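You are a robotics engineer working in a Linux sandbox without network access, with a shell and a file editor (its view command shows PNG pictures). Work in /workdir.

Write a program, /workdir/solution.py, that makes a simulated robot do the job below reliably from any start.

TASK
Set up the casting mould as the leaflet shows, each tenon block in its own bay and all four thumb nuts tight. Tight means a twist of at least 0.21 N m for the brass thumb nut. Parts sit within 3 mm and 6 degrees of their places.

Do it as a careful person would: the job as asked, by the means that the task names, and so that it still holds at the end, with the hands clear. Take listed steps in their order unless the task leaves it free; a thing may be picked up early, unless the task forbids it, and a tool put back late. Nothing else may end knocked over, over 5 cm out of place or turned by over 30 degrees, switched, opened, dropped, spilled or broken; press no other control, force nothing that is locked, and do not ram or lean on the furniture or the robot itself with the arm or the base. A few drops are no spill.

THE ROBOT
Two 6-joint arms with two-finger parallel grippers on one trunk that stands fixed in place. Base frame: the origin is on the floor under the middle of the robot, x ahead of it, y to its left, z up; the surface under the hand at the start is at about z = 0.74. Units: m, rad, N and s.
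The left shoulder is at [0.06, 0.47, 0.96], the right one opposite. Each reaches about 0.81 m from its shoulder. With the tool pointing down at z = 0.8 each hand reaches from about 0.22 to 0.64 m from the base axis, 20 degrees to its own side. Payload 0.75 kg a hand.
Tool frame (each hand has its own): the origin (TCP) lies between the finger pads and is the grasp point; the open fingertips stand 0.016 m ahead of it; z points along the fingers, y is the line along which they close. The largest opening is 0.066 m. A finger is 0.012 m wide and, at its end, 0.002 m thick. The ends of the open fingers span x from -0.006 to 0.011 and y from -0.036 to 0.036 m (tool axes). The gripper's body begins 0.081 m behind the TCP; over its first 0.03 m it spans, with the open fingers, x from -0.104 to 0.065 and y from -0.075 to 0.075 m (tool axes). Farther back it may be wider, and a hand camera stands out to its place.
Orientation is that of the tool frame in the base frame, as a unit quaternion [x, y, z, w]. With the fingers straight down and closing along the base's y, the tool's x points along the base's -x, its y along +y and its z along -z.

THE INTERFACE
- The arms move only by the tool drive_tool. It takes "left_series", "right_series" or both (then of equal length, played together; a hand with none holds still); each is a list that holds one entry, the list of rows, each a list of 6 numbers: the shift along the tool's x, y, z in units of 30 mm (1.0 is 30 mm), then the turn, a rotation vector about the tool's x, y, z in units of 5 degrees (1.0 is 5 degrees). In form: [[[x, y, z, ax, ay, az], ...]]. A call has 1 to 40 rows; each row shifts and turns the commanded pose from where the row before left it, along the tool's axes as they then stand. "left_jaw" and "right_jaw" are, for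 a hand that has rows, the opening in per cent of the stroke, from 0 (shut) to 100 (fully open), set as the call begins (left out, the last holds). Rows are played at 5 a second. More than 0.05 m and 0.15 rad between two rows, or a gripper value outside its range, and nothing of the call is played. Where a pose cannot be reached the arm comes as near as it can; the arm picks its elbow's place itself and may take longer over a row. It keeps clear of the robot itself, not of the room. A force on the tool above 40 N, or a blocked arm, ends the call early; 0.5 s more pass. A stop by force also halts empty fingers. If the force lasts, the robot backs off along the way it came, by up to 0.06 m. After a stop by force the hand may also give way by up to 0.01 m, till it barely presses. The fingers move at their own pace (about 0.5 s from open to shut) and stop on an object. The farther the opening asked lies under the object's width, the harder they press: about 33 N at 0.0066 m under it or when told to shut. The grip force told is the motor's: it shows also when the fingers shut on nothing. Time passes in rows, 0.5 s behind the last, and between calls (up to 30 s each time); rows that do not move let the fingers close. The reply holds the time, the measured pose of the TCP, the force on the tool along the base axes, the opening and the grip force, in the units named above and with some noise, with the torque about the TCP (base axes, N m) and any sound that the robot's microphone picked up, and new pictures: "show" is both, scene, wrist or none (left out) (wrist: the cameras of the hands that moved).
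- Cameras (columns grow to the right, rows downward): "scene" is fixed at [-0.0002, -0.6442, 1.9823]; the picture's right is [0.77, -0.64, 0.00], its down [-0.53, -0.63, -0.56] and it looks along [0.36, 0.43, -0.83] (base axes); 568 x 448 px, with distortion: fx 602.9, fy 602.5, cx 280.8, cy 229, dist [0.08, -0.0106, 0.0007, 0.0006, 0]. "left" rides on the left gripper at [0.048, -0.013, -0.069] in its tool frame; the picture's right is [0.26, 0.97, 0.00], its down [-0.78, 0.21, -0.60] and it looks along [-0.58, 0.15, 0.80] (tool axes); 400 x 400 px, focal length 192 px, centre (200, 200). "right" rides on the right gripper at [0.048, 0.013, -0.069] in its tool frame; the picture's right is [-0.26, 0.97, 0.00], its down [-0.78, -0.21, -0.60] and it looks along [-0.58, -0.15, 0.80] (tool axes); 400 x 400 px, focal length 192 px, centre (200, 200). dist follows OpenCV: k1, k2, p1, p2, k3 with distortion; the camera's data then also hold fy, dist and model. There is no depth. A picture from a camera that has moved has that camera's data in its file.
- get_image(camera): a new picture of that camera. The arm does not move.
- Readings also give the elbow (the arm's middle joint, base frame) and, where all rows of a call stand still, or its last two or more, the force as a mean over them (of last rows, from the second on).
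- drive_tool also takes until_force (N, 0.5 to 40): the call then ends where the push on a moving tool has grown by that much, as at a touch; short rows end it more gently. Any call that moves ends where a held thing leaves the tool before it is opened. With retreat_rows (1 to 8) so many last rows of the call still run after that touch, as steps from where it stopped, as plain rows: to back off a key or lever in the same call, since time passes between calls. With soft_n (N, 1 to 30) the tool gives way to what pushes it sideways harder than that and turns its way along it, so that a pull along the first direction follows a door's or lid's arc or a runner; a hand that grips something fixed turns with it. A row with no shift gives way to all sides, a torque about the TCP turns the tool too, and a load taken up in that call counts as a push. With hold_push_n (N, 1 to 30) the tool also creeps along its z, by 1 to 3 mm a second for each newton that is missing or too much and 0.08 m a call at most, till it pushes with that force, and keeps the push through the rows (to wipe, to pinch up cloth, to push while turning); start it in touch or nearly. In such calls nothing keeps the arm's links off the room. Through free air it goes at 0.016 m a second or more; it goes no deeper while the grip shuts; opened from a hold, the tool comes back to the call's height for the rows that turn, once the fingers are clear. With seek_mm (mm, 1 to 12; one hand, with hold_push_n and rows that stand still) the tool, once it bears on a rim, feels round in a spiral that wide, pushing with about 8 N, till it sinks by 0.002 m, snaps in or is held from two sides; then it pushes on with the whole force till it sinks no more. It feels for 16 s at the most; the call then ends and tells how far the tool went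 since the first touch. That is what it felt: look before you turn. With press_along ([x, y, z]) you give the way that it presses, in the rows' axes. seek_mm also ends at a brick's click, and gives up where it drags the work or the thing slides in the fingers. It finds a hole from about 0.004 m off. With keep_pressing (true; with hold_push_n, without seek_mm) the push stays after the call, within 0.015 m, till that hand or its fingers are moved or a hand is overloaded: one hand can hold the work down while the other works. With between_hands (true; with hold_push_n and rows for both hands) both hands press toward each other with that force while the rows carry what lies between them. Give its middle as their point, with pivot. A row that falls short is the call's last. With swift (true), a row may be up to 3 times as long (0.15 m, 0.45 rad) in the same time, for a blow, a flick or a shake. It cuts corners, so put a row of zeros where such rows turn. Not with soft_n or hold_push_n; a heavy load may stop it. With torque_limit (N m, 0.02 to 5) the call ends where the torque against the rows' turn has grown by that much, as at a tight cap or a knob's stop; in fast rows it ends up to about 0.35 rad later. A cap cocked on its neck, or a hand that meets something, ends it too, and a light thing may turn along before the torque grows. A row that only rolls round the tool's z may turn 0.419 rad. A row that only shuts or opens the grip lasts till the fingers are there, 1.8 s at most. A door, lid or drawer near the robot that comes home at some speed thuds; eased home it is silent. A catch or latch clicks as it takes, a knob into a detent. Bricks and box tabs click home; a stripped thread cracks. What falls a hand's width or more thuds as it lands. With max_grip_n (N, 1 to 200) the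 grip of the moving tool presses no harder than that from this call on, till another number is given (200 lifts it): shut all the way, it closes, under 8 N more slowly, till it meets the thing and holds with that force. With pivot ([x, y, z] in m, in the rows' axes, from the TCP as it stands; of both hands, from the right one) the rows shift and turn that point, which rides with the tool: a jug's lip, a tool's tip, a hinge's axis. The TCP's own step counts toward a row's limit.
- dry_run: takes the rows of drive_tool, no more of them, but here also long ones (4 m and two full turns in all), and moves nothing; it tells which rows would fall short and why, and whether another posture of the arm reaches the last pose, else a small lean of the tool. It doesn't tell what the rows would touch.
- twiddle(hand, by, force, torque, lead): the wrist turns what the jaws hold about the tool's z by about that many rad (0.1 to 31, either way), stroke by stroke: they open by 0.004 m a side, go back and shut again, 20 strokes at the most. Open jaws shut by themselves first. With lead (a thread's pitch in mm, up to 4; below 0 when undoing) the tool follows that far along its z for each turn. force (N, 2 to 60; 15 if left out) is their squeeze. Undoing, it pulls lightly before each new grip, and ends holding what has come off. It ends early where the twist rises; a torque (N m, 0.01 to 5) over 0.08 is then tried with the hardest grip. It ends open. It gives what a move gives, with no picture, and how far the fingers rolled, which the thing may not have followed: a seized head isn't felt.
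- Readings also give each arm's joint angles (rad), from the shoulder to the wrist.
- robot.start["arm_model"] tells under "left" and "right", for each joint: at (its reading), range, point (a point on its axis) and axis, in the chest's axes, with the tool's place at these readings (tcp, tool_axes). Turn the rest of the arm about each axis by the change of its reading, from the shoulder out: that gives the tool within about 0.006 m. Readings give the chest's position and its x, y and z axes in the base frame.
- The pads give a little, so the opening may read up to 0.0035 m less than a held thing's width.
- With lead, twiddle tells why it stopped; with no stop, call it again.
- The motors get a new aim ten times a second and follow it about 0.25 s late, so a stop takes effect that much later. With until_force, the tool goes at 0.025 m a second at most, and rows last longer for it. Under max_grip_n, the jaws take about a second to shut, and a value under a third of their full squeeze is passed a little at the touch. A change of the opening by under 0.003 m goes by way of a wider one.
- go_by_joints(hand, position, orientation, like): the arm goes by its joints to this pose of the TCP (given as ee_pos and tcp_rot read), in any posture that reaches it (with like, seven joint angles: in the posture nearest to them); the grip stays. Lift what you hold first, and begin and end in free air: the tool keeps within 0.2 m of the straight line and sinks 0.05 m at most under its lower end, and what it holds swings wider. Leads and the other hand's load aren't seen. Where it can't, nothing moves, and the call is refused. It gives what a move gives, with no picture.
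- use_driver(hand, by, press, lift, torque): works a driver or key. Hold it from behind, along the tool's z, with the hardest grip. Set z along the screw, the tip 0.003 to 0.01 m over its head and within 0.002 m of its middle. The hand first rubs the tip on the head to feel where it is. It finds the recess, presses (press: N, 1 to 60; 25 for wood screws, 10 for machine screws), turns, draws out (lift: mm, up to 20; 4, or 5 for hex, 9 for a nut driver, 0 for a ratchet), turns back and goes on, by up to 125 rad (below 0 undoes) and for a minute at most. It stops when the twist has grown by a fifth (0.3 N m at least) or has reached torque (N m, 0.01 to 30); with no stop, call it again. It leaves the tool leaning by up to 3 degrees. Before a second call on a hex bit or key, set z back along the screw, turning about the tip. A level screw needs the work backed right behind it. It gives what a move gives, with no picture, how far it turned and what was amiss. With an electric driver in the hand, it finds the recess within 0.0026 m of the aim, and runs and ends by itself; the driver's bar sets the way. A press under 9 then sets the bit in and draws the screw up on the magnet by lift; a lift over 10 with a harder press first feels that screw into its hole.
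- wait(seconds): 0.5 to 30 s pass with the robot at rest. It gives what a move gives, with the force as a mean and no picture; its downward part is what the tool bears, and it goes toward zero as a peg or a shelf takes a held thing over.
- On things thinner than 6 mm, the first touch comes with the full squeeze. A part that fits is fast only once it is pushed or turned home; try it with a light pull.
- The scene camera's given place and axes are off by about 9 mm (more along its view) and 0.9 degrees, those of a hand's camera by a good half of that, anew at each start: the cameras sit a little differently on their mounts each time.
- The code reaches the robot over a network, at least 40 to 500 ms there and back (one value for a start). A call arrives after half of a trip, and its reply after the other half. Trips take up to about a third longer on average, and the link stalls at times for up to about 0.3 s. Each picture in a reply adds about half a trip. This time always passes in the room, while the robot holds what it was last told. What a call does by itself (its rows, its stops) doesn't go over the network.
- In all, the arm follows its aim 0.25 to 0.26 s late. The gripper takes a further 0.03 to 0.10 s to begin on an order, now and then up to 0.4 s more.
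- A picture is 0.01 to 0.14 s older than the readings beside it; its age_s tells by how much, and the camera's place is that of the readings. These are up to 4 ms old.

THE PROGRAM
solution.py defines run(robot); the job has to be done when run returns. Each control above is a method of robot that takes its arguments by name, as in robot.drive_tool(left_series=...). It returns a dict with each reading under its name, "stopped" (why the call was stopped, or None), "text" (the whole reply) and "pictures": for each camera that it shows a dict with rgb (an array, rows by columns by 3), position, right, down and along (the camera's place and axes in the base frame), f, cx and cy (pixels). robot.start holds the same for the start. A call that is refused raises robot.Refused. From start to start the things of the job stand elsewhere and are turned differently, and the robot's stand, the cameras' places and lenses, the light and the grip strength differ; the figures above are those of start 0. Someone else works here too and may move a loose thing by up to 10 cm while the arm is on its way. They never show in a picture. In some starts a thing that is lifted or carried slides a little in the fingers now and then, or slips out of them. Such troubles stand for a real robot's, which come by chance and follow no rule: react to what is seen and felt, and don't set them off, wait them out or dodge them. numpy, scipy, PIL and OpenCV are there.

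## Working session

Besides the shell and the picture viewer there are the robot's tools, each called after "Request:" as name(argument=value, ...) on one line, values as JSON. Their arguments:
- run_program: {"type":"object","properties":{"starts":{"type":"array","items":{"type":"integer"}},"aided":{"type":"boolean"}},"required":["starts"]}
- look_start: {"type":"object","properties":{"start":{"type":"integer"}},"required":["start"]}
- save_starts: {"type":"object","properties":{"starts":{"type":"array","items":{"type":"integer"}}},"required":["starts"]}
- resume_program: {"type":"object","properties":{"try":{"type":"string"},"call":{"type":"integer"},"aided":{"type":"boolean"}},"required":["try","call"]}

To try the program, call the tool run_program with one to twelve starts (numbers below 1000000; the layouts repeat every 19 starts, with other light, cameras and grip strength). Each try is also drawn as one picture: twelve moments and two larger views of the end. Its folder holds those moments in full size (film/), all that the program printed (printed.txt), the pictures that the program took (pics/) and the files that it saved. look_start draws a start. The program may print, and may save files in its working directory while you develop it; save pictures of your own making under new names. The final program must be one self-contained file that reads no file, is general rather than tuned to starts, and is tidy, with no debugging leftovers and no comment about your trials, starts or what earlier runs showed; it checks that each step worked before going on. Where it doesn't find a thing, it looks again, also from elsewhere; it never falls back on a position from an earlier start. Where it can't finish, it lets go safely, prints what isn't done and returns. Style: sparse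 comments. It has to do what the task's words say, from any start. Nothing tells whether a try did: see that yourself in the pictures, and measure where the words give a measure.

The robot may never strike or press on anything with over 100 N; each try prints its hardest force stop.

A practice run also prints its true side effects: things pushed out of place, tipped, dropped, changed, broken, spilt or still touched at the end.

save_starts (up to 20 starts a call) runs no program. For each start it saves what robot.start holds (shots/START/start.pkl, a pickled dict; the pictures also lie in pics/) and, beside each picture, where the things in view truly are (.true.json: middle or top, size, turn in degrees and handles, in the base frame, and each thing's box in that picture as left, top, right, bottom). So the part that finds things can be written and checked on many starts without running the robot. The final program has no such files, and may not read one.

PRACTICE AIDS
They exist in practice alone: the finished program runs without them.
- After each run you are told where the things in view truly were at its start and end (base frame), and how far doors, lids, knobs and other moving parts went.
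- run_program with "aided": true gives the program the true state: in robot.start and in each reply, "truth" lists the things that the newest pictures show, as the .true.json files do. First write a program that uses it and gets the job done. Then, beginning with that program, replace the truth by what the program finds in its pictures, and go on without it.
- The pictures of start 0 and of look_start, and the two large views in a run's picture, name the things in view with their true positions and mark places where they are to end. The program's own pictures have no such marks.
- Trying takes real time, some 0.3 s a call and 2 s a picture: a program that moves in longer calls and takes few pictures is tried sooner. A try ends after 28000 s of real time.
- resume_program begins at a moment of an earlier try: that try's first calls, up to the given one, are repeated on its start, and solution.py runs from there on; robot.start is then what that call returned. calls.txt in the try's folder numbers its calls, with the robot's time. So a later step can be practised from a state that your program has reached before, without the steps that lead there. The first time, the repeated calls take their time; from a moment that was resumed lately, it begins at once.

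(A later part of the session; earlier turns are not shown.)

```bash
cd /workdir; cat src/f_arm.py src/i_run.py
```

```text
# ---------------------------------------------------------------- the arms

UPPER_ARM, FOREARM, TOOL_LENGTH = np.array([0.06, 0, 0.3]), 0.3, 0.1997
FLANGE = np.array([[0, 0, 1.0], [0, 1, 0], [-1, 0, 0]])
LOWER = np.array([-2.0, -1.6, 0.4, -2.9, 0.22, -2.9])
UPPER = np.array([2.0, 1.21, 2.73, 2.9, 2.1, 2.9])
DOWN = np.diag([-1.0, 1, -1])
PARKED = np.array([0, -0.5, 2.0, 0, 1.55, 0])
PINCH = np.array([2.5, 0, 12]) * MM
TIPS = np.array([(x, 0, 16) for x in (-2.3, 7.3)]) * MM
SOFTNESS = np.array([0, 1.0, 1.1, 0, 6.0, 0])


class Trouble(Exception):
    """A step went wrong in a way that another attempt may put right."""


class Halted(Trouble):
    """The arm stopped on force."""


def chain(q):
    """Points on the joint axes, the axes and the tool's pose, all in the shoulder's frame."""
    waist = rot_z(q[0])
    elbow = waist @ rot_y(q[1]) @ UPPER_ARM
    forearm = waist @ rot_y(q[1] + q[2] - np.pi / 2)
    wrist = elbow + FOREARM * forearm[:, 0]
    hand = forearm @ rot_x(q[3]) @ rot_y(q[4])
    R = hand @ rot_x(q[5]) @ FLANGE
    points = np.array([0 * elbow, 0 * elbow, elbow, wrist, wrist, wrist])
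    axes = np.array([UP, waist[:, 1], waist[:, 1], forearm[:, 0], hand[:, 1], hand[:, 0]])
    return points, axes, pose(wrist + TOOL_LENGTH * R[:, 2], R)


def forward(q):
    return chain(q)[2]


def joints_for(T):
    """Joint angles for tool poses in the shoulder's frame. Beyond reach the elbow is straight."""
    wrist = T[..., :3, 3] - TOOL_LENGTH * T[..., :3, 2]
    x, y, z = np.moveaxis(wrist, -1, 0)
    a, b, d, bend = norm(UPPER_ARM), FOREARM, norm(wrist, axis=-1), np.arctan2(UPPER_ARM[0], UPPER_ARM[2])
    waist = np.arctan2(y, x)
    shoulder = np.arctan2(np.hypot(x, y), z) - np.arccos(np.clip((a * a + d * d - b * b) / (2 * a * d), -1, 1)) - bend
    elbow = np.pi - np.arccos(np.clip((a * a + b * b - d * d) / (2 * a * b), -1, 1)) + bend
    c, s, cp, sp = np.cos(waist), np.sin(waist), np.sin(shoulder + elbow), -np.cos(shoulder + elbow)
    forearm = np.stack([np.stack(row, -1) for row in ((c * cp, s * cp, -sp), (-s, c, 0 * c), (c * sp, s * sp, cp))], -2)
    W = forearm @ T[..., :3, :3] @ FLANGE.T
    return np.stack([waist, shoulder, elbow, np.arctan2(W[..., 1, 0], -W[..., 2, 0]), np.arccos(W[..., 0, 0].clip(-1, 1)),
                     np.arctan2(W[..., 0, 1], W[..., 0, 2])], -1)


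def strain(q):
    """A cost that grows as joints near their limits, and is infinite beyond them."""
    room = np.minimum(q - LOWER, UPPER - q)
    cost = ((1 - room / [0.3, 0.12, 0.6, 0.8, 0.5, 0.8]).clip(0) ** 2 * [1, 1, 2.4, 1, 1, 1]).sum(-1)
    return np.where(room.min(-1) > 0, cost + 0.03 * (q[..., 3] ** 2 + q[..., 5] ** 2), np.inf)


def lag(q, way):
    """How far the soft joints come to rest from their aim, given the way each last moved."""
    reach = np.hypot(*chain(q)[0][3, :2])
    return np.array([0, 0.036 * reach, 0.009, 0, 0, 0]) - way * np.array([0.004, 0.027 * reach, 0.008, 0.004, 0.004, 0.004])


def ramp(start, end, step=0.045):
    """Joint angles, row by row, that ease from one posture to another."""
    samples = [forward(start + share * (end - start)) for share in np.linspace(0, 1, 7)]
    steps = np.array([gap(a, b) for a, b in zip(samples, samples[1:])])
    count = 6 * max(norm(steps[:, :3], axis=1).max() / step, norm(steps[:, 3:], axis=1).max() / (3 * step))
    count = int(np.ceil(count))
    shares = np.cumsum(np.r_[0.5, np.ones(count - 1), 0.5]) / count if count > 1 else [1.0]
    return [start + share * (end - start) for share in shares]


class Arm:
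    """One arm. It learns from its camera how far its true pose lies from its readings."""

    PRIOR = np.r_[[1.7 * DEG] * 6, 20 * MM, 20 * MM, 5 * MM, [0.7 * DEG] * 3, [4 * MM] * 3, [0.4 * DEG] * 3]

    def __init__(self, robot, name):
        self.robot, self.name = robot, name
        self.signs = np.array([-1, 1, 1, -1, 1, -1]) if name == 'left' else np.ones(6)
        start = robot.start
        self.shoulder = pose(self.told(start)[:3, 3] - forward(self.angles(start))[:3, 3])
        self.mount = inv(self.told(start)) @ View(start['pictures'][name]).T
        self.origin, self.drift = self.shoulder, np.eye(4)
        self.errors, self.cov, self.fixes = np.zeros(18), np.diag(self.PRIOR ** 2), []
        self.held = self.hold = self.grip = self.width = None
        self.read(start)
        self.lose_aim()

    def lose_aim(self):
        self.aim, self.wanted, self.way, self.adrift = self.q, self.q, np.zeros(6), True
        self.trim, self.landings = np.zeros(6), 0

    def told(self, reply):
        return pose(reply[f'{self.name}_ee_pos'], Rotation.from_quat(reply[f'{self.name}_tcp_rot']).as_matrix())

    def angles(self, reply):
        return np.array(reply[f'{self.name}_joint angles'])[[0, 1, 3, 4, 5, 6]] * self.signs

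    def read(self, reply):
        self.q = self.refined(self.angles(reply), self.told(reply), 8e-4)
        self.opening = reply[f'{self.name}_grip_width'] / MM
        self.reply = reply

    def refined(self, q, told, doubt):
        """Joint angles that agree better with the told pose of the tool, which is read more finely."""
        points, axes, T = chain(q)
        weight = 1 / np.repeat([1e-4, 7e-4], 3)
        J = np.hstack([np.cross(axes, T[:3, 3] - points), axes]).T * weight[:, None]
        return q + np.linalg.solve(J.T @ J + np.eye(6) / doubt ** 2, J.T @ (gap(self.shoulder @ T, told) * weight))

    @property
    def base(self):
        return nudged(self.origin, self.errors[6:12])

    def tool(self, q=None):
        return self.drift @ self.base @ forward((self.q if q is None else q) + self.errors[:6])

    def solve(self, T):
        return joints_for(inv(self.drift @ self.base) @ T) - self.errors[:6]

    def links(self, q):
        """Poses of the upper arm and the forearm, each with its z along it."""
        points, axes, _ = chain(q + self.errors[:6])
        ways = unit(points[2:4] - points[1:3])
        return [self.base @ pose(start, np.column_stack([np.cross(axes[1], way), axes[1], way]))
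                for start, way in zip(points[1:3], ways)]

    def bodies(self, q=None):
        """The arm as it stands in the other arm's way and sight."""
        q, hand = self.q if q is None else q, fingers(self.opening)
        for *spans, _ in HAND_BOXES:
            hand.span(*(np.array(spans) + [-6, 6]), 'black', 0)
        return [Body(hand, self.tool(q))] + [Body(LINK, T) for T in self.links(q)]

    def camera(self, q):
        """The camera's expected pose and how it depends on the errors."""
        base = self.base
        points, axes, T = chain(q + self.errors[:6])
        tool = base @ T
        camera = tool @ nudged(self.mount, self.errors[12:])
        axes, eye = axes @ base[:3, :3].T, camera[:3, 3]
        J = np.zeros((6, 18))
        J[:, :6] = np.hstack([np.cross(axes, eye - apply(base, points)), axes]).T
        J[:, 6:12] = np.eye(6)
        J[:3, 9:12] = np.cross(np.eye(3), eye - base[:3, 3]).T
        J[:3, 12:15] = J[3:, 15:] = tool[:3, :3]
        return camera, J

    def learn(self):
        for _ in range(3):
            info, pull = np.diag(self.PRIOR ** -2), -self.errors / self.PRIOR ** 2
            for q, seen, weight in self.fixes:
                camera, J = self.camera(q)
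                miss = gap(camera, seen)
                doubt = np.linalg.inv(np.eye(6) + weight @ J @ self.cov @ J.T) @ weight
                weight = weight / (1 + (miss @ doubt @ miss / 25) ** 2)
                info, pull = info + J.T @ weight @ J, pull + J.T @ weight @ miss
            self.errors = self.errors + np.linalg.solve(info, pull)
            self.cov = np.linalg.inv(info)

    def place_view(self, view, scene, play=1e-3):
        """Put a view of this hand where the readings and the landmarks say. Gives information and support."""
        view.T, J = self.camera(view.q)
        tool = self.base @ forward(view.q + self.errors[:6])
        view.hand = [Body(fingers(view.opening), tool)]
        if self.held:
            view.hand.append(Body(self.held.shape, tool @ self.grip))
        expected, plate = view.T, PLATE.T.copy()
        info, fit = locate_camera(view, scene, 2 * J @ self.cov @ J.T + spread(0.5, 0.1), play)
        if fit < 0.3:
            for body in view.hand:
                body.T = expected @ inv(view.T) @ body.T
            view.T, PLATE.T[:], info = expected, plate, 0 * info
        return info, fit

    def add_fix(self, view, info):
        if info.any():
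            weight = np.linalg.inv(np.eye(6) + info @ spread(0.3, 0.05)) @ info
            others = [fix for fix in self.fixes[10:] if norm(fix[0] - view.q) > 0.1]
            self.fixes = self.fixes[:10] + others[-40:] + [(view.q, view.T.copy(), weight)]
            self.learn()

    def calibrate(self, views):
        """Find the errors from scratch, beginning with the view that fits best. Gives how many views agree."""
        ranked = sorted(views, key=lambda view: -self.place_view(view, FURNITURE)[1])
        for first in range(3):
            self.errors, self.cov, self.fixes = np.zeros(18), np.diag(self.PRIOR ** 2), []
            for view in ranked[first:] + ranked[:first]:
                self.add_fix(view, self.place_view(view, FURNITURE)[0])
            if len(self.fixes) > 0.7 * len(views):
                break
        self.fixes = []
        found = [(view, self.place_view(view, FURNITURE)[0]) for view in views]
        self.cov = np.diag(self.PRIOR ** 2)
        for view, info in found:
            self.add_fix(view, info)
        return len(self.fixes)

    def rows(self, path):
        """Rows for drive_tool, each with the posture that it aims at."""
        rows, last = [], self.aim
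        for q in path:
            step = gap(forward(last), forward(q))
            parts = int(max(norm(step[:3]) / 0.047, norm(step[3:]) / 0.14)) + 1
            for aim in np.linspace(last, q, parts + 1)[1:]:
                T, last = inv(forward(last)) @ forward(aim), aim
                rows.append((np.r_[T[:3, 3] / 0.03, rotvec(T[:3, :3]) / (5 * DEG)].tolist(), aim))
        return rows

    def drive(self, path, jaw=None, **options):
        """Aim at the postures of a path one after another. `jaw` is the opening in mm."""
        rows = self.rows(path)
        if jaw is not None:
            options[f'{self.name}_jaw'] = float(np.clip(jaw / 0.66, 0, 100))
        for begin in range(0, len(rows), 40):
            series, aims = zip(*rows[begin:begin + 40])
            self.read(self.robot.drive_tool(**{f'{self.name}_series': [list(series)]}, **options))
            self.aim = aims[-1]
            if self.reply['stopped']:
                self.lose_aim()
                why = self.reply['stopped']
                raise (Halted if 'force' in why else Trouble)(f'the {self.name} arm stopped: {why}')

    def follow(self, path, jaw=None, **options):
        """Pass through postures, aiming beyond them by the joints' lag."""
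        aims = []
        for q in path:
            self.way, self.wanted = (self.way + (q - self.wanted) / 0.002).clip(-1, 1), q
            aims.append(q - lag(q, self.way) + self.trim)
        self.drive(aims, jaw, **options)

    def glide(self, T, step, jaw=None):
        """Go straight to a pose, in rows of `step` at the most."""
        start = self.tool(self.wanted)
        way = gap(start, T)
        count = int(max(norm(way[:3]), 0.1 * norm(way[3:])) / step) + 1
        self.follow([self.solve(nudged(start, way * (k + 1) / count)) for k in range(count)], jaw)

    def set_jaw(self, jaw, rows=2):
        self.drive([self.aim] * rows, jaw)

    def miss(self, T, points):
        """How far points of the tool frame lie from where a pose wants them; height counts for less."""
        return norm((apply(self.tool(), points) - apply(T, points)) * [1, 1, 0.4], axis=1).max()

    def give(self, T, point):
        """The way in which the aim must pass a blocked point for the soft arm to press it straight down."""
        points, axes, _ = chain(self.solve(T))
        levers = np.cross(axes, apply(inv(self.base), point) - points) @ self.base[:3, :3].T
        way = levers.T @ (SOFTNESS * levers[:, 2])
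        return -way / way[2]

    def descend(self, T, way=-UP, jaw=None):
        """Come down to a pose from a little above it, every joint always from the same side."""
        target = self.solve(T)
        lead = self.solve(shifted(T, -0.01 * way)) - target
        extra = np.where(np.abs(lead) < 0.007, np.where(lead < -0.002, -0.007, 0.007) - lead, 0)
        path = [target + share * lead + early * extra
                for share, early in ((1, 1), (1, 1), (0.7, 0.3), (0.4, 0), (0.17, 0), (0, 0))]
        self.follow(path, jaw)

    def correct(self, T):
        """Trim the aim toward a pose; the landings scatter, so each one counts for less than the last."""
        self.landings += 1
        self.trim = (self.trim + max(1 / self.landings, 0.35) * (self.solve(T) - self.q)).clip(-0.04, 0.04)

    def land(self, T, points, tolerance, tries=6, jaw=None, way=-UP):
        """Descend to a pose in free air again and again, until it is met."""
        for _ in range(tries):
            self.descend(T, way, jaw=jaw)
            if self.miss(T, points) < tolerance:
                return True
            self.correct(T)
        return False

    def press(self, depth, step=2.5 * MM):
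        """Aim lower by `depth`; where something is in the way, the soft arm bears on it lightly."""
        self.glide(shifted(self.tool(self.wanted), -depth * UP), step)

    def relax(self, jaw=None):
        """Take the aim back to the height that the hand has, so that it stops bearing down."""
        T = self.tool(self.wanted)
        self.wanted = self.solve(shifted(T, max(self.tool()[2, 3] - T[2, 3], 0) * UP))
        self.follow([self.wanted], jaw)

    def twist(self):
        """The torque that is read about the vertical through the point between the fingertips."""
        lever = self.told(self.reply)[:3, :3] @ PINCH
        return self.reply[f'{self.name}_torque'][2] - np.cross(lever, self.reply[f'{self.name}_wrist_force'])[2]

    def anchor(self, q):
        """Go to a posture by an absolute order, so that the commanded pose is known again."""
        T, like = self.shoulder @ forward(q), np.insert(q * self.signs, 2, 0)
        self.read(self.robot.go_by_joints(hand=self.name, position=T[:3, 3].tolist(), like=like.tolist(),
                                          orientation=Rotation.from_matrix(T[:3, :3]).as_quat().tolist()))
        self.lose_aim()
        if not self.reply['stopped']:
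            self.aim, self.adrift = q, False

    def picture(self):
        view = Sight(self.robot.get_image(camera=self.name)['pictures'][self.name])
        view.q = self.q = self.refined(self.q, view.T @ inv(self.mount), 3e-3)
        view.opening = self.opening
        return view



def run(robot):
    job = Job(robot)
    try:
        job.survey()
        job.assemble()
    except (Trouble, robot.Refused) as trouble:
        print(f'Stopped: {trouble}')
    job.withdraw()
    job.report()
```

```bash
cd /workdir; cat src/g_plan.py
```

```text
# ---------------------------------------------------------------- planning

# The wall on the left and the plate that carries the arms, in the base frame.
ROOM = Body(Shape().span((0, 1000), (640, 800), (700, 1400), 'none').span((-200, 196), (-700, 700), (700, 846), 'none'))
HANDS = {}
FOREARM_POINTS = np.array(list(itertools.product((-35, 35), (-35, 35), range(0, 301, 50)))) * MM


def hand_at(T, opening):
    key = int(round(opening))
    if key not in HANDS:
        HANDS[key] = hand_points(key)
    return apply(T, HANDS[key])


def leaning(heading, tilt, roll=0.0):
    return rot_z(heading) @ rot_y(-tilt) @ DOWN @ rot_z(roll)


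def room_at(arm, q, opening, scene, most=0.03):
    """Clearance of the hand and its load in a posture."""
    T = arm.tool(q)
    points = np.vstack([hand_at(T, opening), apply(arm.links(q)[1], FOREARM_POINTS)])
    if arm.held:
        points = np.vstack([points, apply(T @ arm.grip, np.vstack([arm.held.kind.rim, arm.held.kind.skin]))])
    return clearance(points, scene + [ROOM], most)


def route(arm, start, end, opening, scene, margin=0.025):
    """Postures that lead from one to another clear of everything, or None."""
    ends = [room_at(arm, q, opening, scene) for q in (start, end)]
    places = [arm.tool(q)[:3, 3] for q in (start, end)]

    def is_clear(a, b):
        for q in ramp(a, b, 0.018):
            away = [norm(arm.tool(q)[:3, 3] - place) for place in places]
            wanted = min(margin, *(room - 3 * MM + 0.15 * d for room, d in zip(ends, away)))
            if room_at(arm, q, opening, scene, wanted + MM) < wanted:
                return False
        return True

    def drawn_in(q, share):
        return np.r_[q[0], q[1:3] + share * (PARKED[1:3] + [0.2, 0.3] - q[1:3]), q[3:]]

    def raised(q, angle):
        return q - [0, angle, 0, 0, 0, 0]

    middle = (start + end) / 2
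    ways = [[]] + [[raised(middle, a)] for a in (0.08, 0.2)]
    ways += [[raised(start, a), raised(end, a)] for a in (0.1, 0.2)]
    for share, a in itertools.product((0.25, 0.5, 1.0), (0.0, 0.15)):
        ways += [[drawn_in(raised(q, a), share) for q in vias] for vias in ([middle], [start, end])]
        ways += [[raised(start, 0.15), drawn_in(start, share), drawn_in(end, share), raised(end, 0.15)]] * (a > 0)
    for vias in ways:
        stations = [start] + vias + [end]
        if all(is_clear(a, b) for a, b in zip(stations, stations[1:])):
            return stations[1:]
    return None


def in_sight(arm, q, sights, scene):
    """The share of some points that the hand's camera would see from a posture."""
    camera = arm.camera(q)[0]
    local = apply(inv(camera), sights)
    framed = (np.abs(local[:, 0]) < 0.8 * local[:, 2]) & (np.abs(local[:, 1] + 0.4 * local[:, 2]) < 0.48 * local[:, 2])
    return np.mean(framed & (cast(scene, camera[:3, 3], sights - camera[:3, 3])[0] > 1 - 0.012 / local[:, 2]))


def viewpoint(arm, sights, distances, scene, swing=0.0, tilt=10 * DEG, rolls=(0.0,), across=np.zeros(3)):
    """A posture from which the hand's camera sees some points, looking across a direction if it can, or None."""
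    target, camera = np.mean(sights, 0), nudged(arm.mount, arm.errors[12:])
    toward = target - arm.base[:3, 3]
    swings, tilts, rolls, distances = np.array(list(itertools.product(
        np.arange(-90, 91, 15) * DEG, np.arange(-30, 61, 10) * DEG, rolls, distances))).T
    R = np.array([leaning(np.arctan2(toward[1], toward[0]) + a, b, c) for a, b, c in zip(swings, tilts, rolls)])
    spots = apply(camera, distances[:, None] * unit(np.array([0, -0.3, 1])))
    poses = poses_of(target - np.einsum('nij,nj->ni', R, spots), R)
    q = arm.solve(poses)
    cost = strain(q) + 2 * (swings - swing) ** 2 + 2 * (tilts - tilt) ** 2 + 0.3 * rolls ** 2 + 12 * (distances - distances.min())
    cost += 5 * (unit(target - (poses @ camera)[:, :3, 3]) @ across) ** 2
    best = (np.inf, None)
    for k in np.argsort(cost)[:250]:
        if cost[k] >= best[0]:
            break
        if room_at(arm, q[k], 66, scene) > 0.028:
            seen = in_sight(arm, q[k], sights, scene)
            if seen and cost[k] + 5 * (1 - seen) < best[0]:
                best = (cost[k] + 5 * (1 - seen), q[k])
    return best[1]


BULK = hand_points(10)[ConvexHull(hand_points(10)).vertices]
SKEWS = list(itertools.product((0, -7, 7), repeat=2))
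HOVER = 0.045


class Grasps:
    """The ways to hold a kind of part: the tool's poses in the part's frame, the widths in mm, and costs."""

    def __init__(self, kind):
        rows = []
        for axis, along, across in self.pinches(kind):
            long, short = (k for k in range(3) if k != axis)
            closing, step = np.eye(3)[axis], 5 if kind.is_round else 10
            for sign, angle in itertools.product((1,) if kind.is_round else (1, -1), np.arange(0, 360, step) * DEG):
                ahead = rot(closing * angle) @ np.eye(3)[short]
                R = np.column_stack([np.cross(sign * closing, ahead), sign * closing, ahead])
                for u, w in itertools.product(along, across):
                    point = (u * np.eye(3)[long] + w * np.eye(3)[short]) * MM
                    if kind is NUT or w * ahead[short] <= 0 and (kind not in BLOCKS or u * ahead[long] <= 0):
                        shallow = abs(w) * MM / kind.half[short]
                        cost = 0.35 * (u / (12 if kind in BLOCKS else 30)) ** 2 + 0.5 * shallow ** 2
                        rows.append((pose(point - R @ PINCH, R), 2 * kind.half[axis] / MM, cost))
        self.tools, self.widths, self.costs = (np.array(column) for column in zip(*rows))

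    @staticmethod
    def pinches(kind):
        """For each axis that the fingers may close along: where they may pinch, along and across the part (mm)."""
        def both(*values):
            return sorted({sign * value for value in values for sign in (1, -1)})

        if kind in BLOCKS:
            return [(0, both(0, 7), both(0, 7)), (1, both(0, 10), both(0, 7)), (2, both(0, 10), both(0, 7))]
        return {END_WALL: [(1, both(0, 8, 39, 47, 54), both(8, 15))],
                BAY_WALL: [(1, both(0, 12, 24, 36, 46, 55, 63), both(7, 14))],
                BAR: [(1, both(0, 15, 30, 45, 60), both(0, 1.5, 3))],
                WASHER: [(1, [0], both(0, 1.5, 3))],
                NUT: [(1, [0], [2, 4])]}[kind]


GRASPS = {kind: Grasps(kind) for kind in KINDS}


def spun(kind, T):
    return [T @ pose(R=rot_z(a * DEG)) for a in range(0, 360, 10 if kind.is_round else 360)]


def hand_room(T, opening, scene, most):
    """Clearance of the hand, where the bulk behind the fingers needs four times as much as they do."""
    points = hand_at(np.eye(4), opening)
    near = points[:, 2] > -0.035
    points = apply(T, points)
    room = clearance(points[near], scene, most)
    return min(room, clearance(points[~near], scene, 4 * most) / 4) if room > -3 * MM else room


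class Site:
    """Poses that a part may have, and what it costs each arm to be there with each grasp."""

    def __init__(self, arms, kind, poses, surcharges, scene, gaps, rise, margin, tools=None, skews=SKEWS[:1], sag=0.0):
        self.kind, self.scene, self.gaps, self.margin, self.sag, self.known = kind, scene + [ROOM], gaps, margin, sag, {}
        self.widths = GRASPS[kind].widths
        self.tools = GRASPS[kind].tools if tools is None else tools
        twists = np.array([pose(PINCH) @ pose(R=rot(np.array([a, 0, b]) * DEG)) @ pose(-PINCH) for a, b in skews])
        self.poses, self.twists = np.repeat(poses, len(skews), 0), np.tile(twists, (len(poses), 1, 1))
        surcharges = np.add.outer(surcharges * np.ones(len(poses)), 0.15 * norm(skews, axis=1)).ravel()
        self.cost = np.full((len(arms), len(self.poses), len(self.tools)), np.inf, np.float32)
        for k, (where, twist) in enumerate(zip(self.poses, self.twists)):
            T = where @ self.tools @ twist
            bottom = where[2, 3] - kind.depth(where[:3, :3])
            lean = np.arccos(-T[:, 2, 2].clip(-1, 1))
            fine = (lean < 66 * DEG) & ((T[:, 2, :3] @ TIPS.T).min(1) + T[:, 2, 3] > bottom - (tools is not None))
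            fine &= (T[:, 2, :3] @ BULK.T).min(1) + T[:, 2, 3] > TABLE_Z
            low, high = T[fine], T[fine] + pose(rise * UP) - np.eye(4)
            for a, arm in enumerate(arms):
                self.cost[a, k, fine] = (np.maximum(strain(arm.solve(low)), strain(arm.solve(high)))
                                         + 0.6 * lean[fine] ** 2 + surcharges[k])

    def tool(self, k, n):
        return self.poses[k] @ self.tools[n] @ self.twists[k]

    def allows(self, k, n, width=None):
        """The widest opening that leaves the hand room, or 0; then that grasp is struck off."""
        if (k, n) not in self.known:
            T, width, margin = shifted(self.tool(k, n), -self.sag * UP), width or self.widths[n], self.margin
            scene = self.scene + [Body(self.kind.shape, self.poses[k])]
            openings = [min(width + 2 * g, 66) for g in self.gaps] * int(hand_room(T, width, self.scene, margin) >= margin)
            self.known[k, n] = next((o for o in openings if hand_room(T, o, scene, margin) >= margin), 0)
            if not self.known[k, n]:
                self.cost[:, k, n] = np.inf
        return self.known[k, n]

    def best(self, a, n, width=None):
        """The cheapest pose that an arm can serve with a grasp, or None."""
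        while np.isfinite(self.cost[a, :, n].min()):
            k = self.cost[a, :, n].argmin()
            if self.allows(k, n, width):
                return k
        return None


def seat_site(arms, seat, scene, margin, tools=None):
    """The poses in which a part may be let go: in its seat, or far enough in to slide the rest of the way."""
    kind, poses, surcharges = seat.kind, [], []
    ways = {BAY_WALL: [(22, 0), (28, 0), (31, 4), (31, -4), (34, 6), (34, -6), (36, 8), (36, -8)],
            BAR: [(0, 0), (3, 0), (8, 0)], WASHER: [(0, 0), (2, 0), (6, 0)]}
    for drop, tilt in ways.get(kind, [(0, 0), (1.5, 0)]):
        middle = pose(((seat.entry + drop * MM) / 2 - kind.half[2]) * UP)
        T = seat.T @ middle @ pose(R=rot_x(tilt * DEG)) @ inv(middle) @ pose(drop * MM * UP)
        alike = [same for turn in kind.turns for same in spun(kind, T @ turn)]
        poses, surcharges = poses + alike, surcharges + [abs(drop - 22 * (kind is BAY_WALL)) / 12 + abs(tilt) / 8] * len(alike)
    sag = 2.5 * MM * (margin > MM and not kind.is_round)
    return Site(arms, kind, poses, np.array(surcharges), scene, (6, 4, 2.5), 0.03, margin, tools, sag=sag)


def staging_site(arms, kind, scene, margin, tools=None):
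    """Free, level places where a part can be put down to be taken anew."""
    rests = [turn[:3, :3] for turn in kind.turns]
    if kind in BLOCKS:
        rests = [rot_x(a * DEG) for a in range(0, 360, 90)]
    elif kind is NUT:
        rests += [rot_y(np.pi / 2), rot_y(-np.pi / 2)]
    options = [(R, 2.0 * (kind.is_round and abs(R[2, 2]) < 0.5), kind.depth(R)) for R in rests]
    if tools is not None:
        options += [(R, 6.0, kind.depth(R)) for R in (leaning(0, tilt * DEG) @ tools[0, :3, :3].T for tilt in (0, 25))]
        options = [(R, cost, max(depth, margin + MM - (apply(tools[0], TIPS) @ R[2]).min())) for R, cost, depth in options]
    spots = [(x, y) for y in (-40, 40, -120, 120, -200, 200, -290, 290) for x in (-185, -225)]
    spots += [(x, y) for y in (-290, 250) for x in (-50, 40)]
    poses, surcharges, used = [], [], []
    for spot in np.array(spots) * MM:
        level = level_under(np.r_[spot, 0.2], FURNITURE)
        if len(used) > 6 or any(norm(spot - other) < 0.06 for other in used):
            continue
        for yaw, (R, cost, depth) in itertools.product(range(0, 360, 30), options):
            T = pose((*spot, level + depth), rot_z(yaw * DEG) @ R)
            outline = apply(T, kind.rim)
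            outline[:, 2] = level + 0.008
            if outline[:, 0].min() > -0.29 and clearance(outline, [body for body in scene if body is not TABLE], 0.02) > (
                    0.018 if level < -MM else 0.007) and clearance(outline, [b for b in scene if isinstance(b, Part)]) > 0.02:
                poses, surcharges = poses + [T], surcharges + [cost]
        used += [spot] * any(np.allclose(T[:2, 3], spot) for T in poses)
    return Site(arms, kind, np.reshape(poses, (-1, 4, 4)), np.array(surcharges), scene, (8, 5), HOVER, margin, tools)


class Plan:
    """The first leg of a part's way to its seat: who takes it how, and where it is put down if not in its seat."""

    def __init__(self, cost, arm, tool, width, opening, direct=False, stop=None):
        self.cost, self.arm, self.tool, self.width, self.opening = cost, arm, tool, width, opening
        self.direct, self.stop = direct, stop


def direct_plan(arms, source, target, costs):
    total = source.cost.min(1) + 1.5 * target.cost.min(1) + costs
    while np.isfinite(total.min()):
        a, n = np.unravel_index(total.argmin(), total.shape)
        k = source.best(a, n) if target.best(a, n) is not None else None
        cost = source.cost[a, :, n].min() + 1.5 * target.cost[a, :, n].min() + costs[n]
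        if k is not None and cost <= total[a, n]:
            return Plan(cost, arms[a], source.tool(k, n), source.widths[n], source.allows(k, n), True)
        total[a, n] = cost if k is not None else np.inf
    return None


def staged_plan(arms, source, staging, target, costs, stops):
    """The cheapest way to the seat with so many stops on the table."""
    for site in (source, target):
        for a, n in np.argwhere(np.isfinite(site.cost.min(1))):
            site.best(a, n)
    while len(staging.poses):
        holding, resting = [1.5 * target.cost.min(1) + costs], []
        for _ in range(stops):
            resting.append((staging.cost + holding[-1][:, None]).min((0, 2)) + 2.0)
            holding.append((staging.cost + resting[-1][:, None]).min(1) + 0.5 * costs)
        total = source.cost.min(1) + holding.pop()
        if not np.isfinite(total.min()):
            break
        first = a, n = np.unravel_index(total.argmin(), total.shape)
        visits = []
        while resting:
            k = (staging.cost[a, :, n] + resting.pop()).argmin()
            visits.append((k, n))
            a, n = np.unravel_index((staging.cost[:, k] + holding.pop()).argmin(), total.shape)
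            visits.append((k, n))
        if all([staging.allows(*visit) for visit in visits]):
            (a, n), k = first, source.best(*first)
            return Plan(total.min(), arms[a], source.tool(k, n), source.widths[n], source.allows(k, n),
                        stop=staging.poses[visits[0][0]])
    return None


def awkward_plan(arms, part, scene):
    """A shallow or askew hold on a part that no regular grasp reaches, to carry it to a better place."""
    kind, plans = part.kind, []
    arm = min(arms, key=lambda arm: norm(arm.base[:3, 3] - part.T[:3, 3]))
    outward = part.T[:3, 3] - arm.base[:3, 3]
    pad = np.array([(x, 0, z) for x in np.linspace(-2, 7, 5) for z in (15.5, 13, 10, 7)]) * MM

    def hold(x, axis):
        R = rot_z(x[0]) @ rot_x(x[1]) @ leaning(0, x[2], np.pi * (x[6] > 0))
        closing = R[:, 1] @ part.T[:3, :3]
        normal = unit(closing * [1, 1, 0]) if kind.is_round else np.eye(3)[axis]
        T = pose(apply(part.T, x[3:6] - normal * (x[3:6] @ normal)) - R @ PINCH, R)
        skew, width = np.arccos(min(abs(closing @ normal), 1)), 2 * kind.half[axis] / MM
        return T, skew, width, min(width + 9 + 40 * skew, 66)

    def merit(x, axis):
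        T, skew, _, opening = hold(x, axis)
        q, inside = arm.solve(T), kind.half - np.abs(apply(inv(part.T) @ T, pad))
        if kind.is_round:
            inside[:, 0] = 7.5 * MM - norm(kind.half[:2] - inside[:, :2], axis=1)
        bite = inside[:, [0, 2] if kind.is_round else np.arange(3) != axis].min(1).max() / MM
        beyond = np.maximum(q - UPPER, LOWER - q) + 0.015
        flaws = 200 * beyond.clip(0).sum() + 2 * max(3.5 - bite, 0) + 30 * max(skew - 0.45, 0)
        value = 0.3 * min(bite, 6) - 3 * skew - 20 * norm(x[3:6]) - flaws
        if flaws > 8:
            return value - 8
        return value + min(hand_room(T, opening, scene + [ROOM, part], 2 * MM), hand_room(T, opening - 8, scene, 2 * MM)) / MM

    for axis in [1] if kind.is_round else [k for k in range(3) if kind.half[k] < 0.025 and abs(part.T[2, k]) < 0.7]:
        for _ in range(2):
            x, value = climb(lambda swarm: np.array([merit(x, axis) for x in swarm]),
                             (np.arctan2(outward[1], outward[0]), 0, 0.55, *(0.6 * kind.half * part.T[2, :3]), -0.7),
                             np.array([0.7, 0.2, 0.25, *(0.45 * kind.half), 1]), 300, 8)
            T, _, width, opening = hold(x, axis)
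            if value > -2 and np.isfinite(strain(arm.solve(T))):
                plans.append(Plan(20 - value, arm, T, width, opening))
    return min(plans, key=lambda plan: plan.cost, default=None)


def plan_for(arms, part, seat, scene, quick=False):
    """How to begin bringing a part to its seat, or None. A dear direct way is weighed against ways with stops."""
    kind, costs = part.kind, GRASPS[part.kind].costs
    for margin in (1.4 * MM, 0.6 * MM):
        source = Site(arms, kind, spun(kind, part.T), 0, scene, (9, 6, 4), HOVER, margin, skews=SKEWS)
        target = seat_site(arms, seat, scene, margin)
        plans = [direct_plan(arms, source, target, costs)]
        if quick:
            return plans[0]
        if plans[0] is None or plans[0].cost > 4:
            staging = staging_site(arms, kind, scene, margin)
            for stops in (1, 2, 3):
                if stops == 1 or not any(plans):
                    plans.append(staged_plan(arms, source, staging, target, costs, stops))
        if any(plans):
            return min(filter(None, plans), key=lambda plan: plan.cost)
    return awkward_plan(arms, part, scene)



class Stroke:
    """The longest clockwise sweep that an arm can make round a nut, leaning its hand where the nut is far off."""

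    STEP = 7.5 * DEG

    def __init__(self, arms, seat, scene):
        self.seat, options, lower = seat, [], seat.place[2, 3] - (NUT_DOWN - 2) * MM
        for arm, lean in itertools.product(arms, np.arange(0, 69, 4) * DEG):
            outward = seat.T[:3, 3] - arm.base[:3, 3]
            attitudes = np.array([leaning(np.arctan2(outward[1], outward[0]) - k * self.STEP, lean) for k in range(-12, 13)])
            tools = self.tools(attitudes)
            q = arm.solve(tools)
            fine = [reached and hand_room(shifted(T, -lower * UP), 44, scene, 3 * MM) > 2 * MM
                    for reached, T in zip((strain(q) < 1.6) & (q[:, 2] > 0.7), tools)]
            for arc in (list(steps) for clear, steps in itertools.groupby(range(25), fine.__getitem__) if clear):
                options.append((len(arc) - 3 * lean - 2 * strain(q[arc]).mean(), arm, attitudes[arc], 12 - arc[0]))
        if not any(len(option[2]) > 4 for option in options):
            raise Trouble('no hand has room to turn the nut')
        _, self.arm, self.long, outward = max(options, key=lambda option: option[0])
        last = min(max(outward, 5), len(self.long) - 1)
        self.short = self.long[max(last - 5, 0):last + 1]

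    def tools(self, attitudes):
        return poses_of(self.seat.T[:3, 3] + 4 * MM * UP - attitudes @ PINCH, attitudes)
```

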